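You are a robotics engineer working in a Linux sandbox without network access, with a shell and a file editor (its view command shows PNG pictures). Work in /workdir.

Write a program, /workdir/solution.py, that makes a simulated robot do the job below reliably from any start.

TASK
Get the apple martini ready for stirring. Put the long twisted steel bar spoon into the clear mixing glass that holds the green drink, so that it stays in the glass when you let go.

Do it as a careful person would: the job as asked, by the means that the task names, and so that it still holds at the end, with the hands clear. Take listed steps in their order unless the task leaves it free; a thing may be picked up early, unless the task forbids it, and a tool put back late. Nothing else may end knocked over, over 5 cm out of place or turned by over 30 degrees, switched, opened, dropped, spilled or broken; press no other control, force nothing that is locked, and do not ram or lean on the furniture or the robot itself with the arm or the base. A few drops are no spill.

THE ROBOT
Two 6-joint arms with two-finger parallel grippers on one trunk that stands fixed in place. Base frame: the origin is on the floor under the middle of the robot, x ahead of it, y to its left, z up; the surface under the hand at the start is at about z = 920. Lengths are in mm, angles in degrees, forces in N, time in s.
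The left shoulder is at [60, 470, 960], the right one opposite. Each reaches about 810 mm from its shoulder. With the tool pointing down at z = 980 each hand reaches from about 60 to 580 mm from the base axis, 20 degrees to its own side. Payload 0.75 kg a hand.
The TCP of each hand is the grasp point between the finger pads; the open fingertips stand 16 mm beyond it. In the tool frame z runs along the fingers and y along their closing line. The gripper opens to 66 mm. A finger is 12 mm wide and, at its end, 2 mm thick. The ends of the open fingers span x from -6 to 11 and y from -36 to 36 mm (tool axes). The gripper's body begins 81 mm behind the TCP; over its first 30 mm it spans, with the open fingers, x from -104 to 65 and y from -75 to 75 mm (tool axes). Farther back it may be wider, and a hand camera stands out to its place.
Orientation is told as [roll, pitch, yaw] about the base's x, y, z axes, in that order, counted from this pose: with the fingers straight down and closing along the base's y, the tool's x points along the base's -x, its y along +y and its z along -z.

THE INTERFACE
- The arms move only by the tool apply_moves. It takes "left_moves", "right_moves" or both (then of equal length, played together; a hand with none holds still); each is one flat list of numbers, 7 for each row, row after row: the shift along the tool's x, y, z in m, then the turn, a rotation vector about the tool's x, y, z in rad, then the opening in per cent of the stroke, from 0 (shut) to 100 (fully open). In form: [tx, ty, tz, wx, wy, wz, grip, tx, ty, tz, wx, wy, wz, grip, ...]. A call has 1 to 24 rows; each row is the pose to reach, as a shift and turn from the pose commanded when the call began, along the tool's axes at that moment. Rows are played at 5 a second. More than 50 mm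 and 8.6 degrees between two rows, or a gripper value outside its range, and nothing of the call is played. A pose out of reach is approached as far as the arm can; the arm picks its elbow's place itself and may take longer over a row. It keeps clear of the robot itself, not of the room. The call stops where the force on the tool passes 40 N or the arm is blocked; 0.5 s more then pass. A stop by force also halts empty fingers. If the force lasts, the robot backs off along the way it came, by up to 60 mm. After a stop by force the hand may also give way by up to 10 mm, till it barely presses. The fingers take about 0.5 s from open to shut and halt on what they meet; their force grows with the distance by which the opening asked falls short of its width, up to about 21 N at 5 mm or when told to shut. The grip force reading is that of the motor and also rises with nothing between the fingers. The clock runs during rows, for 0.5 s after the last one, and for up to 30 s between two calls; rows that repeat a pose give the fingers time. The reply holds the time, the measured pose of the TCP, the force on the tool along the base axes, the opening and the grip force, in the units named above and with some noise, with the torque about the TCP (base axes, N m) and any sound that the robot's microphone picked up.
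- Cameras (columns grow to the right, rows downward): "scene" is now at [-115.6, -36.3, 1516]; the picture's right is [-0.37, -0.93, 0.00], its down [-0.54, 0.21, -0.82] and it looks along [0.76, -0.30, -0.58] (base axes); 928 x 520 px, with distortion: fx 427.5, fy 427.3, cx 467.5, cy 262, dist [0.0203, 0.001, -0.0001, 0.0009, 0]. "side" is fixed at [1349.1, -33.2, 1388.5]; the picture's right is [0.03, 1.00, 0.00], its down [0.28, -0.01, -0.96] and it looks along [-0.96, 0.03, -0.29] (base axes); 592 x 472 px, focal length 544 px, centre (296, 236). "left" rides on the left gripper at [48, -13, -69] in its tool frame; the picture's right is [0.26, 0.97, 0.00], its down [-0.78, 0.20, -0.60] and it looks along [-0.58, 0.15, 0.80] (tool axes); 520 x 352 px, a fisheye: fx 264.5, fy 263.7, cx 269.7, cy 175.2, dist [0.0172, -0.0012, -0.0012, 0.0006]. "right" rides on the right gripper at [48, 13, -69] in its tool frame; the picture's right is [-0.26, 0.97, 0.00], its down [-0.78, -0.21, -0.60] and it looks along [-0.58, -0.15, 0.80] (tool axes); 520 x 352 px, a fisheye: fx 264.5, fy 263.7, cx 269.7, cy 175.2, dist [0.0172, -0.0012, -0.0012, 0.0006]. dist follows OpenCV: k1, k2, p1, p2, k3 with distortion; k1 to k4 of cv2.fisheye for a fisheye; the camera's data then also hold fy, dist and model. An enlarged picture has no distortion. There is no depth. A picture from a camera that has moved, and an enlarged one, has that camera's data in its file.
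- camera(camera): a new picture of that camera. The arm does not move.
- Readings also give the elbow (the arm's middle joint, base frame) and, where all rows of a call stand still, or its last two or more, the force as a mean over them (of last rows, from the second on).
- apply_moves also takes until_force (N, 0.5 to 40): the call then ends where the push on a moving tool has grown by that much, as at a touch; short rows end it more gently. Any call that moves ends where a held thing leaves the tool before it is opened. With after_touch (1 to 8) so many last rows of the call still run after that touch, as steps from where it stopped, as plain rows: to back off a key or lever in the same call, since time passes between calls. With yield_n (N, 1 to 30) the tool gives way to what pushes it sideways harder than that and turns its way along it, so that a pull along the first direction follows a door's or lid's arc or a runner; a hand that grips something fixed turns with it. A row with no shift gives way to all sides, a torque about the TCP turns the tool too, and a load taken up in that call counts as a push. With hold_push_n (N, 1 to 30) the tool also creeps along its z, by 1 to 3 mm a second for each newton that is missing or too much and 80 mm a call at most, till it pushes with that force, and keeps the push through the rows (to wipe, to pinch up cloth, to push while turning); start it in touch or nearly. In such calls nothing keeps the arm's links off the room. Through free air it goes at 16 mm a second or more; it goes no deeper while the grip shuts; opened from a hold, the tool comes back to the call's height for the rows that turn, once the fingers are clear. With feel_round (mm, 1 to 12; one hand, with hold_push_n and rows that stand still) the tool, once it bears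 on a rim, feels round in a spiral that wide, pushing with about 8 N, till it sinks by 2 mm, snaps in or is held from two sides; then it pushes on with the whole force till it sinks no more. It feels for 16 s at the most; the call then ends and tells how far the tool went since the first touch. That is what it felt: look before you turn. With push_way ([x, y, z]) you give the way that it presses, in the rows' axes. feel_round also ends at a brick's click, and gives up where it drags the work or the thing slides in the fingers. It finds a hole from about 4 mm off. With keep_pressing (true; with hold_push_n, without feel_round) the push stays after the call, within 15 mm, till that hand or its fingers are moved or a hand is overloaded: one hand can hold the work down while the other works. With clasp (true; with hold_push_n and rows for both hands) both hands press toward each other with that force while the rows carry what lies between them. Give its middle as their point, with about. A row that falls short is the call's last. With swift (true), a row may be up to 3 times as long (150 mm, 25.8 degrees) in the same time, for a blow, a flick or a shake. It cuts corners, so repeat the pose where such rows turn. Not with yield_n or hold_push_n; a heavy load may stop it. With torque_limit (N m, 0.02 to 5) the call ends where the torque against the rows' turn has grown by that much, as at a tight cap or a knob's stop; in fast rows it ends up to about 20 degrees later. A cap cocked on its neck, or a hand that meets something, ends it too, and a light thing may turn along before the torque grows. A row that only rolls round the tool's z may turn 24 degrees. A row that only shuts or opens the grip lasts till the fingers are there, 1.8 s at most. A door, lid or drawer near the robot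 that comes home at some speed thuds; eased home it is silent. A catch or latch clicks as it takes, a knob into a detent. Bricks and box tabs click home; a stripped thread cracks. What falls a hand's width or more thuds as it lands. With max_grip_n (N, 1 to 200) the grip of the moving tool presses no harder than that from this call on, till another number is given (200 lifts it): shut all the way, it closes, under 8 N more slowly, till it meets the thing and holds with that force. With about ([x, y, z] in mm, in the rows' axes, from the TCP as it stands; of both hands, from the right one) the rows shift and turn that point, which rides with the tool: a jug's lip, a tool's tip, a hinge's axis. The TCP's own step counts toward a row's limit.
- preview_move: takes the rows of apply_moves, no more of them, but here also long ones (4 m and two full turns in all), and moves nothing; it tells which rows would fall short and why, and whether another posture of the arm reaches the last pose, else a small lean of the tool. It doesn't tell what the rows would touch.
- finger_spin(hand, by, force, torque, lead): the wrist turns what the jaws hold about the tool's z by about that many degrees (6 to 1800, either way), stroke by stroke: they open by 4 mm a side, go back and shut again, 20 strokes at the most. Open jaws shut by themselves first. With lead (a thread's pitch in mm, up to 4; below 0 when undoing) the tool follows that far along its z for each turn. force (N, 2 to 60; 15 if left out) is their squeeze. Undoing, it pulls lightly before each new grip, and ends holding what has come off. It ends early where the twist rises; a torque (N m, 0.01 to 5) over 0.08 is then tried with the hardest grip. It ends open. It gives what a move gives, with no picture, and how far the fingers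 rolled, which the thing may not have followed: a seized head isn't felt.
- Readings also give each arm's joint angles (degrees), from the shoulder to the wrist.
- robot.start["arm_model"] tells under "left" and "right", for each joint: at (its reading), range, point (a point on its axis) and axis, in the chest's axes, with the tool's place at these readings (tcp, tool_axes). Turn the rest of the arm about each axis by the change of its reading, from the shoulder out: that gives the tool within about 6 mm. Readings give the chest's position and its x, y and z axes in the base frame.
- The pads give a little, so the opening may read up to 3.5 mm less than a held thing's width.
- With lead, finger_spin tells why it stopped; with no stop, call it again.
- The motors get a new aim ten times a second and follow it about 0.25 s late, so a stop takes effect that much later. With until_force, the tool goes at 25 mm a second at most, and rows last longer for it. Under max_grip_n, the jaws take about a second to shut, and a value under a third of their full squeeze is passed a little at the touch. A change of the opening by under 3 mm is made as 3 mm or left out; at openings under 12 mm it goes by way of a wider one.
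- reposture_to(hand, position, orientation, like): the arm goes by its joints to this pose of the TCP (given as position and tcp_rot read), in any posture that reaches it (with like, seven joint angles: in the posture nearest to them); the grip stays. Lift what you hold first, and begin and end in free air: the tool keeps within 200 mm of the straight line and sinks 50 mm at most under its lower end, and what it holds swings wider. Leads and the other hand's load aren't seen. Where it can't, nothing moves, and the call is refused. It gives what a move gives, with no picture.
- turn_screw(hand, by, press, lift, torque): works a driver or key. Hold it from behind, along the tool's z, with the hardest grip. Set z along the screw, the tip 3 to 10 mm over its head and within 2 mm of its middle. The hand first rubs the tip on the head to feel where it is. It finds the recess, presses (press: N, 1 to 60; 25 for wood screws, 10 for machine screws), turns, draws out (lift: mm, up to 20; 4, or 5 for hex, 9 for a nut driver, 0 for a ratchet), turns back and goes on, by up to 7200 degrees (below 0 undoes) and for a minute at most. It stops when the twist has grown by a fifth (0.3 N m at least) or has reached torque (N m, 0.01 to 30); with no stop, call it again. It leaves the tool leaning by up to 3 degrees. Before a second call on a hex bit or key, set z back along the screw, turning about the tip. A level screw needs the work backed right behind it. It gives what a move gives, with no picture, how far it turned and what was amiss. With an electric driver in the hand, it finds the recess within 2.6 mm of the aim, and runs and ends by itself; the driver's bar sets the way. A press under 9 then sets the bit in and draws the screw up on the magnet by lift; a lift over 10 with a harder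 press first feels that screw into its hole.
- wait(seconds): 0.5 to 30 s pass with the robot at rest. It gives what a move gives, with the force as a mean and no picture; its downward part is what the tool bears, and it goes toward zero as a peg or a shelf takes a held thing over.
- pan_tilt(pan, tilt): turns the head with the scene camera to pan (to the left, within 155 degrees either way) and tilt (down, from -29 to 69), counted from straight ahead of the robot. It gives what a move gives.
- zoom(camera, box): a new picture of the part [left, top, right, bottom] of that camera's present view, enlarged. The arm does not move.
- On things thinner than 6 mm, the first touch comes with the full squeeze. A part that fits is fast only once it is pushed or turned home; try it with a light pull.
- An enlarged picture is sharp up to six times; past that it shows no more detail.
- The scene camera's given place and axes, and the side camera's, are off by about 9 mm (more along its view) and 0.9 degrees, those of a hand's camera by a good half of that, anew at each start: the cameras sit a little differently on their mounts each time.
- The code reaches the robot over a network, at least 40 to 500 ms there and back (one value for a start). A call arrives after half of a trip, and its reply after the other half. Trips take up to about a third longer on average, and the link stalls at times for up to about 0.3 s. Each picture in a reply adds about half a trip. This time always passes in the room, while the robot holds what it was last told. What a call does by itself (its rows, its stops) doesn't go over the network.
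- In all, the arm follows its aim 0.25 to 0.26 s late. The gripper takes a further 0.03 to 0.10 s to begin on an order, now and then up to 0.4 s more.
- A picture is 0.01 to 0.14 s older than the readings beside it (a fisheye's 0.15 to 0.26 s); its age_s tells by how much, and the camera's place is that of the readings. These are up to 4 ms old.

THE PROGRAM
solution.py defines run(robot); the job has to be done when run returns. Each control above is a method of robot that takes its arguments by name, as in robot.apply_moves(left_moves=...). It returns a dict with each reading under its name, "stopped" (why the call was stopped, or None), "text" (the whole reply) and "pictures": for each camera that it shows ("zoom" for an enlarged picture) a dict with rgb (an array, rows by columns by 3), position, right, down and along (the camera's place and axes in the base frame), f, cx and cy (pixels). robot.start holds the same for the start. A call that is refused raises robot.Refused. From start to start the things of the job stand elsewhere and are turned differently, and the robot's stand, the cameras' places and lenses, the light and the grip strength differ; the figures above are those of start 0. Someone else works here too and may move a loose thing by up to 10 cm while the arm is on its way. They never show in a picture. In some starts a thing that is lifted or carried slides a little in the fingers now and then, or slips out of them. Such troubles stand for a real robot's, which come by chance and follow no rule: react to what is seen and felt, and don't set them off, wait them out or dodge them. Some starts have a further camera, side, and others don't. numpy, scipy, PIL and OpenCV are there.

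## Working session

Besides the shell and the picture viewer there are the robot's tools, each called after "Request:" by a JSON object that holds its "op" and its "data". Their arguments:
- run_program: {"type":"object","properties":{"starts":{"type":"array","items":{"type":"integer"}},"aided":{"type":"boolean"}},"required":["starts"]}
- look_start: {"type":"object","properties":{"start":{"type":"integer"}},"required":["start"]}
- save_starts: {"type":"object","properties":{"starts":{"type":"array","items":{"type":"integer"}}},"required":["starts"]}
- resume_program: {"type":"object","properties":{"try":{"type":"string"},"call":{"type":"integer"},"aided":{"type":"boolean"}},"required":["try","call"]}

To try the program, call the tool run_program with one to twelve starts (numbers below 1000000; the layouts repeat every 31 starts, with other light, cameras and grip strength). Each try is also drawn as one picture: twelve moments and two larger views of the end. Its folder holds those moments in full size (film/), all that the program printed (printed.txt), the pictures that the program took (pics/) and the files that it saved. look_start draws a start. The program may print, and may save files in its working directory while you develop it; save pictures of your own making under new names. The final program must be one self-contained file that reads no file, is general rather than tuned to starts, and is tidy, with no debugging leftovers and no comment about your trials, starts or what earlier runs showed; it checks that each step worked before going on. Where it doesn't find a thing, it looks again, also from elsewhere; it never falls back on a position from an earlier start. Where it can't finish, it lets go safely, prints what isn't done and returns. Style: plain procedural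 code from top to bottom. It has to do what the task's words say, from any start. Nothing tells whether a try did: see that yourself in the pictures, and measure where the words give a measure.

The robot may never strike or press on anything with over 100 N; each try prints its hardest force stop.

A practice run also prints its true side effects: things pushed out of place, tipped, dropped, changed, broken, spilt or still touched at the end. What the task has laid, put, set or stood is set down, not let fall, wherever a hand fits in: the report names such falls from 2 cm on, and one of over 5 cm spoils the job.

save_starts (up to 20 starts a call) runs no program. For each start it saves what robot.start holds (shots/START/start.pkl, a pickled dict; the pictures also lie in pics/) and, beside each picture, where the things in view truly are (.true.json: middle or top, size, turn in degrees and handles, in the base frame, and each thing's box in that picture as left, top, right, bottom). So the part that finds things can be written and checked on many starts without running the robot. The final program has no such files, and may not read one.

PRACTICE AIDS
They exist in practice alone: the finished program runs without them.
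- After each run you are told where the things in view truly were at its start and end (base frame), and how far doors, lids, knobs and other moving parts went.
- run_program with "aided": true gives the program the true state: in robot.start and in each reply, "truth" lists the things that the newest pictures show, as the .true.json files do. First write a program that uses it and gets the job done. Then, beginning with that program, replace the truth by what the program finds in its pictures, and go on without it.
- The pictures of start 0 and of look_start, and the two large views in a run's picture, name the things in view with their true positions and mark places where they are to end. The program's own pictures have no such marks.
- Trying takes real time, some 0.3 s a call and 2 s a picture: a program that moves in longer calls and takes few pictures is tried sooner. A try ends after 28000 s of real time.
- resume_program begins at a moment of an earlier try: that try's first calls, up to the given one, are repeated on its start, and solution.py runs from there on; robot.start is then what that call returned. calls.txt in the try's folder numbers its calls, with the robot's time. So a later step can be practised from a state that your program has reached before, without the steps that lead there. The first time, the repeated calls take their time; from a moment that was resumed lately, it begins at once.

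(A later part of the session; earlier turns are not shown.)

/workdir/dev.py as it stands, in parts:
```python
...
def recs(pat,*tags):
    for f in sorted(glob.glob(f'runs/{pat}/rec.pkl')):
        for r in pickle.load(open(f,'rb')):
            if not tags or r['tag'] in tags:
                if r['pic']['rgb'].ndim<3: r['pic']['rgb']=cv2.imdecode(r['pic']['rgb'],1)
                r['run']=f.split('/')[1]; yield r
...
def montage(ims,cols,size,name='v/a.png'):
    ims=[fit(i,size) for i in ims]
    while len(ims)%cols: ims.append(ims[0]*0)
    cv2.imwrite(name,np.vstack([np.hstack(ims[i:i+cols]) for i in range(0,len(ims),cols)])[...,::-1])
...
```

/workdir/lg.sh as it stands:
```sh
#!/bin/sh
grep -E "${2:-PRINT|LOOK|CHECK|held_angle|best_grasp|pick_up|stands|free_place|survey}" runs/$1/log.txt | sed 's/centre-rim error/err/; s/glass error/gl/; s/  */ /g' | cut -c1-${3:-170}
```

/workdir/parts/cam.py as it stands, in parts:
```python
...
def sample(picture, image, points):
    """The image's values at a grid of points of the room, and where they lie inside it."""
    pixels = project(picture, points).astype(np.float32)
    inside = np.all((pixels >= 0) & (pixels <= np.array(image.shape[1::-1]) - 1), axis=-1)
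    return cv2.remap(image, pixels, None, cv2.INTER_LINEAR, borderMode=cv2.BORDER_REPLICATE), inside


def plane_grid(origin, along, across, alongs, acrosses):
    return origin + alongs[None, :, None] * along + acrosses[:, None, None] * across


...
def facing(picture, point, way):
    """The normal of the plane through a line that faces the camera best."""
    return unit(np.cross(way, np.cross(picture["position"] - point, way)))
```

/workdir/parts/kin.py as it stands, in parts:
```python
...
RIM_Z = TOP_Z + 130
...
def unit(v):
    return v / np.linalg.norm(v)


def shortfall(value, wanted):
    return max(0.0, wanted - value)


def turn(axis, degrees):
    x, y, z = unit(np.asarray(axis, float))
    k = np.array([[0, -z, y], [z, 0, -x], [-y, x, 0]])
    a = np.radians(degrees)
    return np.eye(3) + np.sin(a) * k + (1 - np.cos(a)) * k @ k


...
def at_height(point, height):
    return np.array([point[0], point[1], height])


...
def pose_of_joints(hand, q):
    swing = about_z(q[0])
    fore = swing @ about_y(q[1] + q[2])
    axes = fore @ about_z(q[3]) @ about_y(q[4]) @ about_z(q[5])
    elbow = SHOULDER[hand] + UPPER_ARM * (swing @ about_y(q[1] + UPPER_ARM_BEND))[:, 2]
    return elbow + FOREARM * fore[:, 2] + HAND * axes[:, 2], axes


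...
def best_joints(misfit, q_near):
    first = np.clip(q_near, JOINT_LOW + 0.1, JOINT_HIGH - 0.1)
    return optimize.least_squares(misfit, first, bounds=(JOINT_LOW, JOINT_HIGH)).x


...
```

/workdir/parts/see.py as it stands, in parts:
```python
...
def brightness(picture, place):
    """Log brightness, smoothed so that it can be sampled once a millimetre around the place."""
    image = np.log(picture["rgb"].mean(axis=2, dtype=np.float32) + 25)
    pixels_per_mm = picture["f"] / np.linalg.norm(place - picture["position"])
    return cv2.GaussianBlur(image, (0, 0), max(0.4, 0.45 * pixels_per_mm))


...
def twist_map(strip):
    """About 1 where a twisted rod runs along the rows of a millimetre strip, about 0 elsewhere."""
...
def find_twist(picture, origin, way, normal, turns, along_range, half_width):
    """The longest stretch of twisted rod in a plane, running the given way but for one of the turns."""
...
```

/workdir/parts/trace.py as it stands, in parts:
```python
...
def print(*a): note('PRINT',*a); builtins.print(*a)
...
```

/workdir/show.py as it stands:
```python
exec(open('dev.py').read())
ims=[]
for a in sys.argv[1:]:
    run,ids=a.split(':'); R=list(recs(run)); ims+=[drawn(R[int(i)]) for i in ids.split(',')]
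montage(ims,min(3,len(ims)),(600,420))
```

View /workdir/runs/010_start0/film.png

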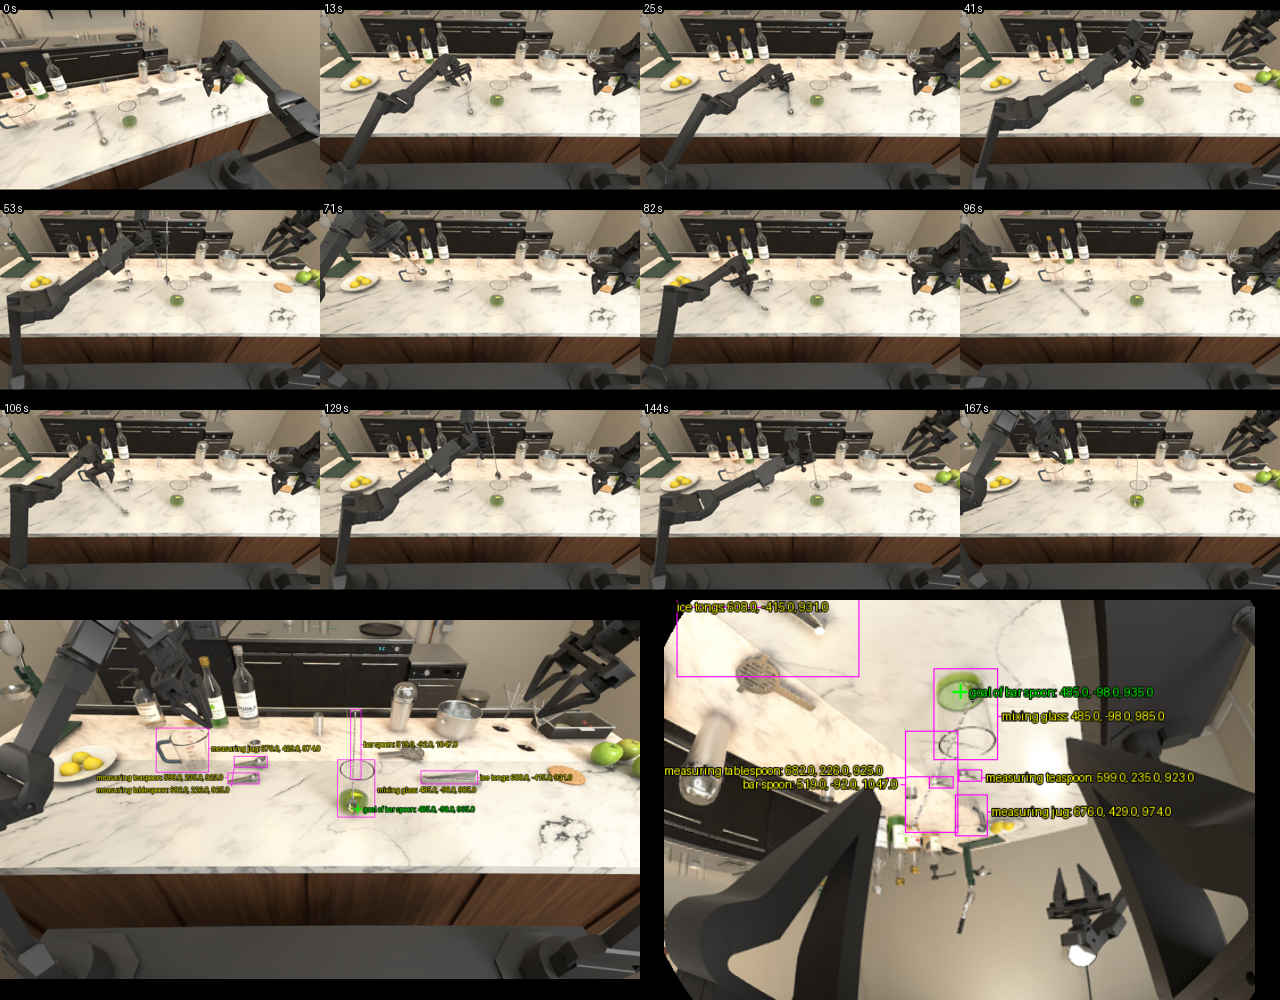

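```bash
cd /workdir; python3 - <<'E'
exec(open('dev.py').read())
last=None
for r in recs('010_start0'):
    j=r['truth'].get('measuring jug')
    if j and j['centre']!=last: print(r['pic']['id'],j['centre']); last=j['centre']
E
python3 show.py 010_start22:10,11,13,14,16,17; ./lg.sh 010_start22 "PRINT|CHECK|held_angle|stands" | tail -14; for s in 8 18; do ./lg.sh 010_start$s "PRINT|LOOK|survey" 110; done
```

```text
0 [670.0, 423.0, 974.0]
38 [676.0, 429.0, 974.0]
 52.8 #61 CHECK err [-1.8 16.1 -6. ] gl [-0.4 0.7 0. ] hold [182.6 79.9 0. ] tip-rim [-0.3 1.9 40. ]
 52.8 #62 find_held_angle (pic36) -> (0.75, 67)
 52.8 #62 PRINT Laying the spoon down to take it better.
 110.8 #99 find_held_angle (pic47) -> (0.72, 100)
 110.8 #99 PRINT The spoon has turned in the fingers.
 119.0 #102 find_held_angle (pic48) -> (0.81, 88)
 124.8 #107 CHECK err [-1. -1.5 2.6] gl [21.9 17. 0. ] hold [177.2 81.2 3.5] tip-rim [ 17.1 -39.6 66.7]
 124.8 #108 find_held_angle (pic52) -> (0.62, 88)
 128.8 #110 find_held_angle (pic53) -> (0.49, 91)
 129.8 #113 CHECK err [-9.5 -6.3 5.7] gl [25.6 21.5 0. ] hold [173. 82.4 7.2] tip-rim [-0.5 4.7 45. ]
 135.4 #117 find_held_angle (pic56) -> (0.42, 91)
 135.4 #119 CHECK err [-1.2 -1.9 -0.3] gl [19.5 16.3 0. ] hold [178.6 82.5 8.7] tip-rim [ 4.8 -2.6 -105. ]
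 151.8 #134 stands True [53 63 36]
 151.8 #134 PRINT The bar spoon stands in the mixing glass.
 1.3 #5 survey -> ([ 584. 33. 1050.], ([ 370.9 -173.8 932. ], <-112.4|-0>))
 11.9 #10 LOOK pic 5 score 71 err along 2 side -3 yaw 5
 13.9 #12 LOOK pic 6 score 38 err along -2 side -5 yaw 5
 13.9 #12 PRINT The spoon was not caught; looking for it again.
 23.1 #20 survey -> ([ 584. 33. 1050.], ([ 439. -107.5 932. ], <-111.7|-0>))
 32.8 #25 LOOK pic 12 score 79 err along 2 side 1 yaw 5
 34.8 #27 LOOK pic 13 score 65 err along 2 side 1 yaw 6
 36.2 #29 LOOK pic 14 score 62 err along -8 side 0 yaw 6
 39.1 #33 LOOK pic 15 score 59 err along -7 side 1 yaw 6
 42.4 #34 PRINT The spoon was not caught; looking for it again.
 49.7 #41 survey -> ([ 584. 33. 1050.], ([ 438.9 -107.4 932. ], <-111.7|-0>))
 59.3 #46 LOOK pic 21 score 81 err along 2 side 1 yaw 5
 61.3 #48 LOOK pic 22 score 66 err along -4 side 0 yaw 5
 62.8 #50 LOOK pic 23 score 66 err along -8 side 0 yaw 5
 68.2 #57 LOOK pic 24 score 51 err along 2 side 2 yaw 5
 74.0 #59 PRINT A move stopped early: stopped in row 10 (left hand): the held thing left the tool; the command
 74.0 #60 PRINT The spoon is neither in the hand nor seen in the glass; looking for it again.
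 79.5 #66 survey -> ([ 584. 33. 1050.], ([ 483. -106.3 932. ], <-101.7|-0>))
 89.2 #71 LOOK pic 31 score 92 err along 1 side -0 yaw 5
 91.2 #73 LOOK pic 32 score 72 err along -4 side 0 yaw 5
 92.8 #75 LOOK pic 33 score 53 err along 3 side 1 yaw 6
 97.5 #81 LOOK pic 34 score 45 err along -8 side 1 yaw 5
 135.0 #115 PRINT The bar spoon stands in the mixing glass.
 1.3 #5 survey -> ([ 455. 48. 1050.], ([374.6 -87. 932. ], <166.5|0>))
 15.0 #10 LOOK pic 5 score 59 err along 11 side 1 yaw -1
 17.5 #12 LOOK pic 6 score 60 err along -17 side 0 yaw -1
 17.5 #12 PRINT The spoon was not caught; looking for it again.
 26.0 #19 survey -> ([ 455. 48. 1050.], ([374.2 -86.9 932. ], <166.5|0>))
 39.5 #24 LOOK pic 12 score 53 err along 9 side 1 yaw -1
 42.0 #26 LOOK pic 13 score 54 err along 9 side -1 yaw -1
 44.2 #28 LOOK pic 14 score 54 err along 1 side -1 yaw -1
 51.5 #35 LOOK pic 15 score 46 err along 3 side -1 yaw -1
 58.2 #37 PRINT A move stopped early: stopped in row 11 (right hand): the held thing left the tool; the comman
 58.2 #38 PRINT The spoon is neither in the hand nor seen in the glass; looking for it again.
 64.5 #44 survey -> ([ 455. 48. 1050.], ([408.6 -68.8 932. ], <159.8|0>))
 78.4 #49 LOOK pic 22 score 50 err along 11 side 1 yaw -1
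 81.0 #51 LOOK pic 23 score 50 err along 1 side -0 yaw -1
 83.3 #53 LOOK pic 24 score 46 err along -2 side -1 yaw -1
 90.8 #60 LOOK pic 25 score 43 err along 6 side -1 yaw -0
 95.7 #62 PRINT A move stopped early: stopped in row 5 (right hand): the force on the tool passed its limit at
 99.5 #65 PRINT A move stopped early: stopped in row 7 (right hand): the held thing left the tool; the command
 99.5 #65 PRINT The spoon is neither in the hand nor seen in the glass; looking for it again.
 105.3 #71 survey -> ([ 455. 48. 1050.], ([423.7 -63.9 932. ], <159.2|0>))
 119.1 #76 LOOK pic 33 score 52 err along 0 side 0 yaw -2
 121.8 #78 LOOK pic 34 score 43 err along 2 side 0 yaw -1
 124.0 #80 LOOK pic 35 score 44 err along 6 side -0 yaw -1
 131.5 #87 LOOK pic 36 score 44 err along 2 side -1 yaw -1
 195.8 #130 PRINT The bar spoon stands in the mixing glass.
```

View /workdir/v/a.png

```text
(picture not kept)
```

```bash
cd /workdir; cat > /tmp/m.py <<'E'
exec(open('dev.py').read())
ims=[]
for run,ids in (('010_start22',(14,17,13)),('010_start0',(14,)),('010_start18',())):
    R=list(recs(run))
    for i in ids:
        r=R[i]; c=[c for c in r['calls'] if c[0]=='find_twist'][0]; pic={**c[1],'rgb':r['pic']['rgb']}
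        o,way,n,turns,al,hw=c[2]; out=[]
        for sl in range(-40,41,10):
            T=turn(np.cross(n,way),sl); out.append((find_twist(pic,o,T@way,T@n,turns,al,hw),sl))
        print(run,i,[(sl,round(t['score'])) for t,sl in out])
        t=max(out,key=lambda x:x[0]['score'])[0]; w=t['way']; oo=t['ends'][0]+((o-t['ends'][0])@w)*w
        g=plane_grid(oo,w,np.cross(facing(pic,oo,w),w),np.arange(-100,190.),np.arange(-18,19.))
        st,ins=sample(pic,brightness(pic,o),g); tw=twist_map(st)
        ims.append(cv2.cvtColor(np.vstack([(np.exp(st)-25)*ins,(tw*200+50)[8:-8]]).clip(0,255).astype(np.uint8),cv2.COLOR_GRAY2RGB))
montage(ims,1,(1160,232))
E
python3 /tmp/m.py; sed -n '/#30 /,/#34 /p' runs/010_start8/log.txt | grep -v "find_\|look_b" | cut -c1-170 | head -12; ./lg.sh 010_start18 "CHECK|held_angle" | tail -12;  ./lg.sh 010_start18 "#6[1-5] .*move" 150
```

```text
010_start22 14 [(-40, 3), (-30, 4), (-20, 4), (-10, 8), (0, 11), (10, 11), (20, 7), (30, 12), (40, 20)]
010_start22 17 [(-40, 3), (-30, 4), (-20, 4), (-10, 8), (0, 8), (10, 7), (20, 5), (30, 9), (40, 16)]
010_start22 13 [(-40, 2), (-30, 2), (-20, 1), (-10, 2), (0, 3), (10, 5), (20, 11), (30, 3), (40, 4)]
010_start0 14 [(-40, 7), (-30, 12), (-20, 21), (-10, 23), (0, 24), (10, 68), (20, 14), (30, 6), (40, 35)]
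  37.5 #30     move left 1 p=[505.6, 108.6, 956.6] q=[-31.7 25.1 83.4 -32.8 42.7 -82.3] F=[7.5, -2.5, 3.0] o=33.0 bar=[480.0, 23.0, 932.0] yaw -110.0 tilt 0 mix=[571.0, 3
  38.3 #31     move left 1 p=[505.5, 108.6, 956.4] q=[-31.7 25.1 83.4 -32.9 42.6 -82.3] F=[-2.2, 1.4, 2.9] o=33.0 bar=[480.0, 23.0, 932.0] yaw -110.0 tilt 0 mix=[571.0, 3
  38.3 #31  lower_to_touch  -> 11.23
  39.1 #32     move left 1 p=[504.8, 109.0, 956.1] q=[-31.7 25.1 83.4 -32.8 42.9 -82.4] F=[-8.7, 5.2, -1.0] o=33.0 bar=[480.0, 23.0, 932.0] yaw -110.0 tilt 0 mix=[571.0, 
  39.1 #33     LOOK pic 15 score 59 err along -7 side 1 yaw 6
  42.4 #34     move left 6 p=[505.0, 108.0, 956.4] q=[-31.7 25.2 83.4 -33.2 42.8 -81.9] F=[-1.4, 0.7, 1.8] o=0.0 bar=[480.0, 23.0, 932.0] yaw -110.0 tilt 0 mix=[571.0, 35
 95.7 #64 find_held_angle (pic27) -> (0.71, 97)
 139.4 #91 find_held_angle (pic38) -> (0.80, 100)
 147.8 #94 find_held_angle (pic39) -> (0.87, 100)
 154.7 #101 CHECK err [19.5 -3.1 -0.1] gl [-23.5 7.3 0. ] hold [174. 101.5 4.4] tip-rim [ 7.9 -4.5 71. ]
 154.7 #102 find_held_angle (pic45) -> (0.71, 100)
 161.1 #104 find_held_angle (pic46) -> (0.80, 103)
 164.0 #107 CHECK err [23. -4.9 1.9] gl [-29.2 7.8 0. ] hold [168.3 104.2 4.4] tip-rim [ -0.6 -10.8 63.2]
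 170.7 #111 find_held_angle (pic49) -> (0.64, 103)
 170.7 #113 CHECK err [ 8.2 -10. 6.1] gl [-14.4 13.3 0. ] hold [164.5 102.7 4.6] tip-rim [ -1.8 -1.1 -95.1]
 93.8 #61 move right 6 p=[580.5, -127.3, 937.7] q=[33.9 47.4 41.1 -1.8 73.4 56.9] F=[-2.6, -1.9, 6.6] o=2.8 bar=[549.0, -113.0, 932.0] yaw 159.0 tilt 
 95.7 #62 move right 19 p=[580.7, -127.2, 952.5] q=[33.9 45.9 41.3 -1.8 73.2 57. ] F=[-0.3, -1.0, 4.6] o=2.8 bar=[549.0, -112.0, 946.0] yaw 159.0 tilt
 95.7 #62 PRINT A move stopped early: stopped in row 5 (right hand): the force on the tool passed its limit at 40 N (the readings are from after the s
 99.5 #65 move right 24 p=[574.4, -130.4, 1051.3] q=[34. 36.7 41.4 -1.7 73.3 57. ] F=[-21.0, -14.8, -10.3] o=0.0 bar=[563.0, -109.0, 932.0] yaw 159.0 
 99.5 #65 PRINT A move stopped early: stopped in row 7 (right hand): the held thing left the tool; the commanded pose is now the measured one
```

View /workdir/v/a.png

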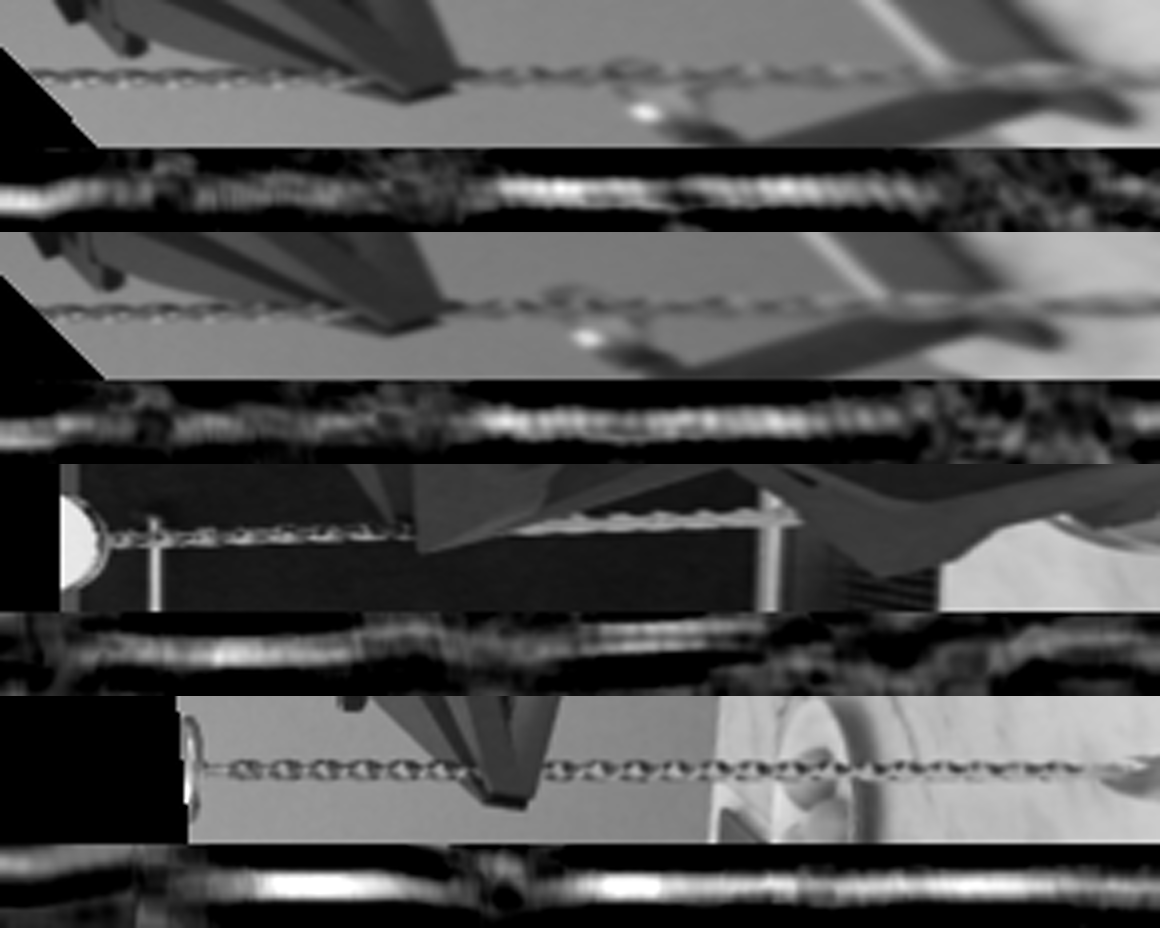

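```bash
cd /workdir; grep -E "#(2[4-9]|3[01]|4[5-9]|5[0-8]) .*move" runs/010_start8/log.txt | sed 's/  */ /g' | cut -c1-125; cat > /tmp/m.py <<'E'
exec(open('dev.py').read())
def watch(hand, glass, off, start):
    side = 1 if hand == "left" else -1
    eye_in_tool, sight_in_tool = np.array([48.0, -13.0 * side, -69.0]), unit(np.array([-0.45, 0.13 * side, 0.88]))
    rim = at_height(glass, RIM_Z)
    eye_wanted = rim + np.array(off)*[1,side,1]
    def misfit(q):
        p, r = pose_of_joints(hand, q)
        eye = p + r @ eye_in_tool
        return np.concatenate([0.2 * (eye - eye_wanted), 300 * (unit(rim - eye) - r @ sight_in_tool),
                               [40 * r[2, 1], 1.0 * shortfall(q[2], 52)], 0.03 * (q - q0)])
    q0=np.array(start)*[side,1,1,side,1,side]
    q=best_joints(misfit, q0); p,r=pose_of_joints(hand,q); eye=p+r@eye_in_tool
    return q, eye-rim, p-rim, round(np.degrees(np.arccos(unit(rim-eye)@r@sight_in_tool)))
for g in ((376,-30),(571,35),(540,-139),(548,108),(410,96),(470,0)):
    for st in ([-30,10,55,-25,100,40],[-20,20,60,-80,70,-95]):
        print(g,*watch('left',np.array(g),(0,310,240),st))
E
python3 /tmp/m.py; python3 show.py 010_start18:41,42,43,44,47,48
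```

```text
 32.8 #24 move left 8 p=[519.3, 108.0, 1010.0] q=[-29.7 24.9 74.6 -34.3 51.2 -74.7] F=[-12.3, 8.3, -1.9] o=66.0 bar=[480.0, 2
 34.8 #26 move left 4 p=[508.7, 109.9, 966.7] q=[-30.9 25.1 81.7 -34. 44.9 -79.7] F=[10.3, -5.8, 1.6] o=33.0 bar=[480.0, 23.0
 36.2 #28 move left 1 p=[506.2, 109.6, 957.6] q=[-31.4 25.1 83.3 -33.3 43. -81.5] F=[10.3, -4.3, 1.5] o=33.0 bar=[480.0, 23.0
 37.5 #30 move left 1 p=[505.6, 108.6, 956.6] q=[-31.7 25.1 83.4 -32.8 42.7 -82.3] F=[7.5, -2.5, 3.0] o=33.0 bar=[480.0, 23.0
 38.3 #31 move left 1 p=[505.5, 108.6, 956.4] q=[-31.7 25.1 83.4 -32.9 42.6 -82.3] F=[-2.2, 1.4, 2.9] o=33.0 bar=[480.0, 23.0
 59.3 #45 move left 8 p=[519.3, 107.3, 1011.6] q=[-29.6 24.8 74.5 -34.5 51.2 -74.5] F=[-5.0, 4.3, 1.8] o=66.0 bar=[480.0, 23.
 61.3 #47 move left 4 p=[507.6, 109.6, 965.5] q=[-31.1 25. 82. -33.8 44.6 -79.9] F=[11.6, -6.4, 1.7] o=33.0 bar=[480.0, 23.0,
 62.8 #49 move left 1 p=[507.1, 109.6, 963.3] q=[-31.2 25. 82.3 -33.3 44.2 -81.3] F=[6.6, -2.7, 4.2] o=33.0 bar=[480.0, 23.0,
 64.2 #51 move left 1 p=[506.4, 110.0, 960.4] q=[-31.3 25.1 82.8 -33.3 43.8 -81.2] F=[-1.5, 1.5, 3.6] o=33.0 bar=[480.0, 23.0
 65.0 #52 move left 1 p=[506.3, 109.7, 955.1] q=[-31.4 25.6 82.8 -33.1 43.7 -81.4] F=[-4.3, 3.2, 1.3] o=33.0 bar=[480.0, 23.0
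 65.8 #53 move left 1 p=[506.2, 109.9, 948.8] q=[-31.4 26.2 82.8 -33. 43.7 -81.4] F=[-6.7, 4.4, 1.3] o=33.0 bar=[480.0, 23.0,
 66.6 #54 move left 1 p=[506.3, 109.8, 946.2] q=[-31.3 26.5 82.8 -33.5 43.7 -81.1] F=[-2.6, 1.1, 6.4] o=33.2 bar=[480.0, 23.0
 67.4 #55 move left 1 p=[506.5, 109.8, 946.0] q=[-31.3 26.5 82.8 -33.6 43.6 -81. ] F=[-4.2, 4.6, 10.9] o=33.2 bar=[480.0, 23.
 68.2 #56 move left 1 p=[506.4, 109.9, 946.0] q=[-31.3 26.5 82.8 -33.6 43.7 -81.3] F=[-8.3, 5.0, 5.2] o=33.0 bar=[480.0, 23.0
 71.0 #58 move left 6 p=[506.6, 110.0, 942.3] q=[-31.3 26.9 82.8 -33.3 43.6 -81.2] F=[2.9, 0.5, 6.7] o=2.9 bar=[478.0, 23.0, 
(376, -30) [-27.8   7.7  50.4 -26.7 108.2  59.1] [-13.8 318.1 219.5] [-10.  242.3 181.2] 0
(376, -30) [-11.3 -13.8 103.3 -78.   69.8 -94.6] [  0.4 309.9 240.2] [ -2.8 250.1 179.8] 0
(571, 35) [-10.3  19.   46.  -31.8  96.2  76.2] [-76.5 325.5 166.1] [-59.5 246.7 138.9] 0
(571, 35) [   1.    25.1   53.1  -77.4   84.1 -103.3] [ -0.3 309.9 239.8] [ -3.4 250.1 179.5] 0
(540, -139) [-28.5  21.5  45.4 -28.6  85.   60.5] [-79.9 354.9 151.8] [-62.6 274.5 130.2] 0
(540, -139) [ -20.4   24.8   53.6  -71.5   63.9 -108.9] [ -0.1 310.1 239.8] [ -3.3 250.2 179.5] 0
(548, 108) [ -2.8  16.7  46.7 -32.5 103.5  82.1] [-64.8 314.  177.6] [-50.  236.1 146.8] 0
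(548, 108) [ 10.2  21.   59.5 -79.2  92.5 -99.2] [ -0.1 309.9 239.9] [ -3.3 250.  179.6] 0
(410, 96) [ -7.8   7.1  50.5 -30.4 117.   75.5] [-13.9 312.  222.4] [-10.1 236.7 182.9] 0
(410, 96) [ 12.5  -7.1  96.5 -78.9  93.1 -90. ] [  0.3 309.8 240.2] [ -2.9 250.  179.8] 0
(470, 0) [-17.8  13.2  48.3 -29.8 103.6  68.1] [-39.5 324.3 193.8] [-30.2 246.5 160.8] 0
(470, 0) [ -4.    3.1  84.6 -78.1  77.3 -94.9] [  0.2 309.9 240.1] [ -3.  250.1 179.8] 0
```

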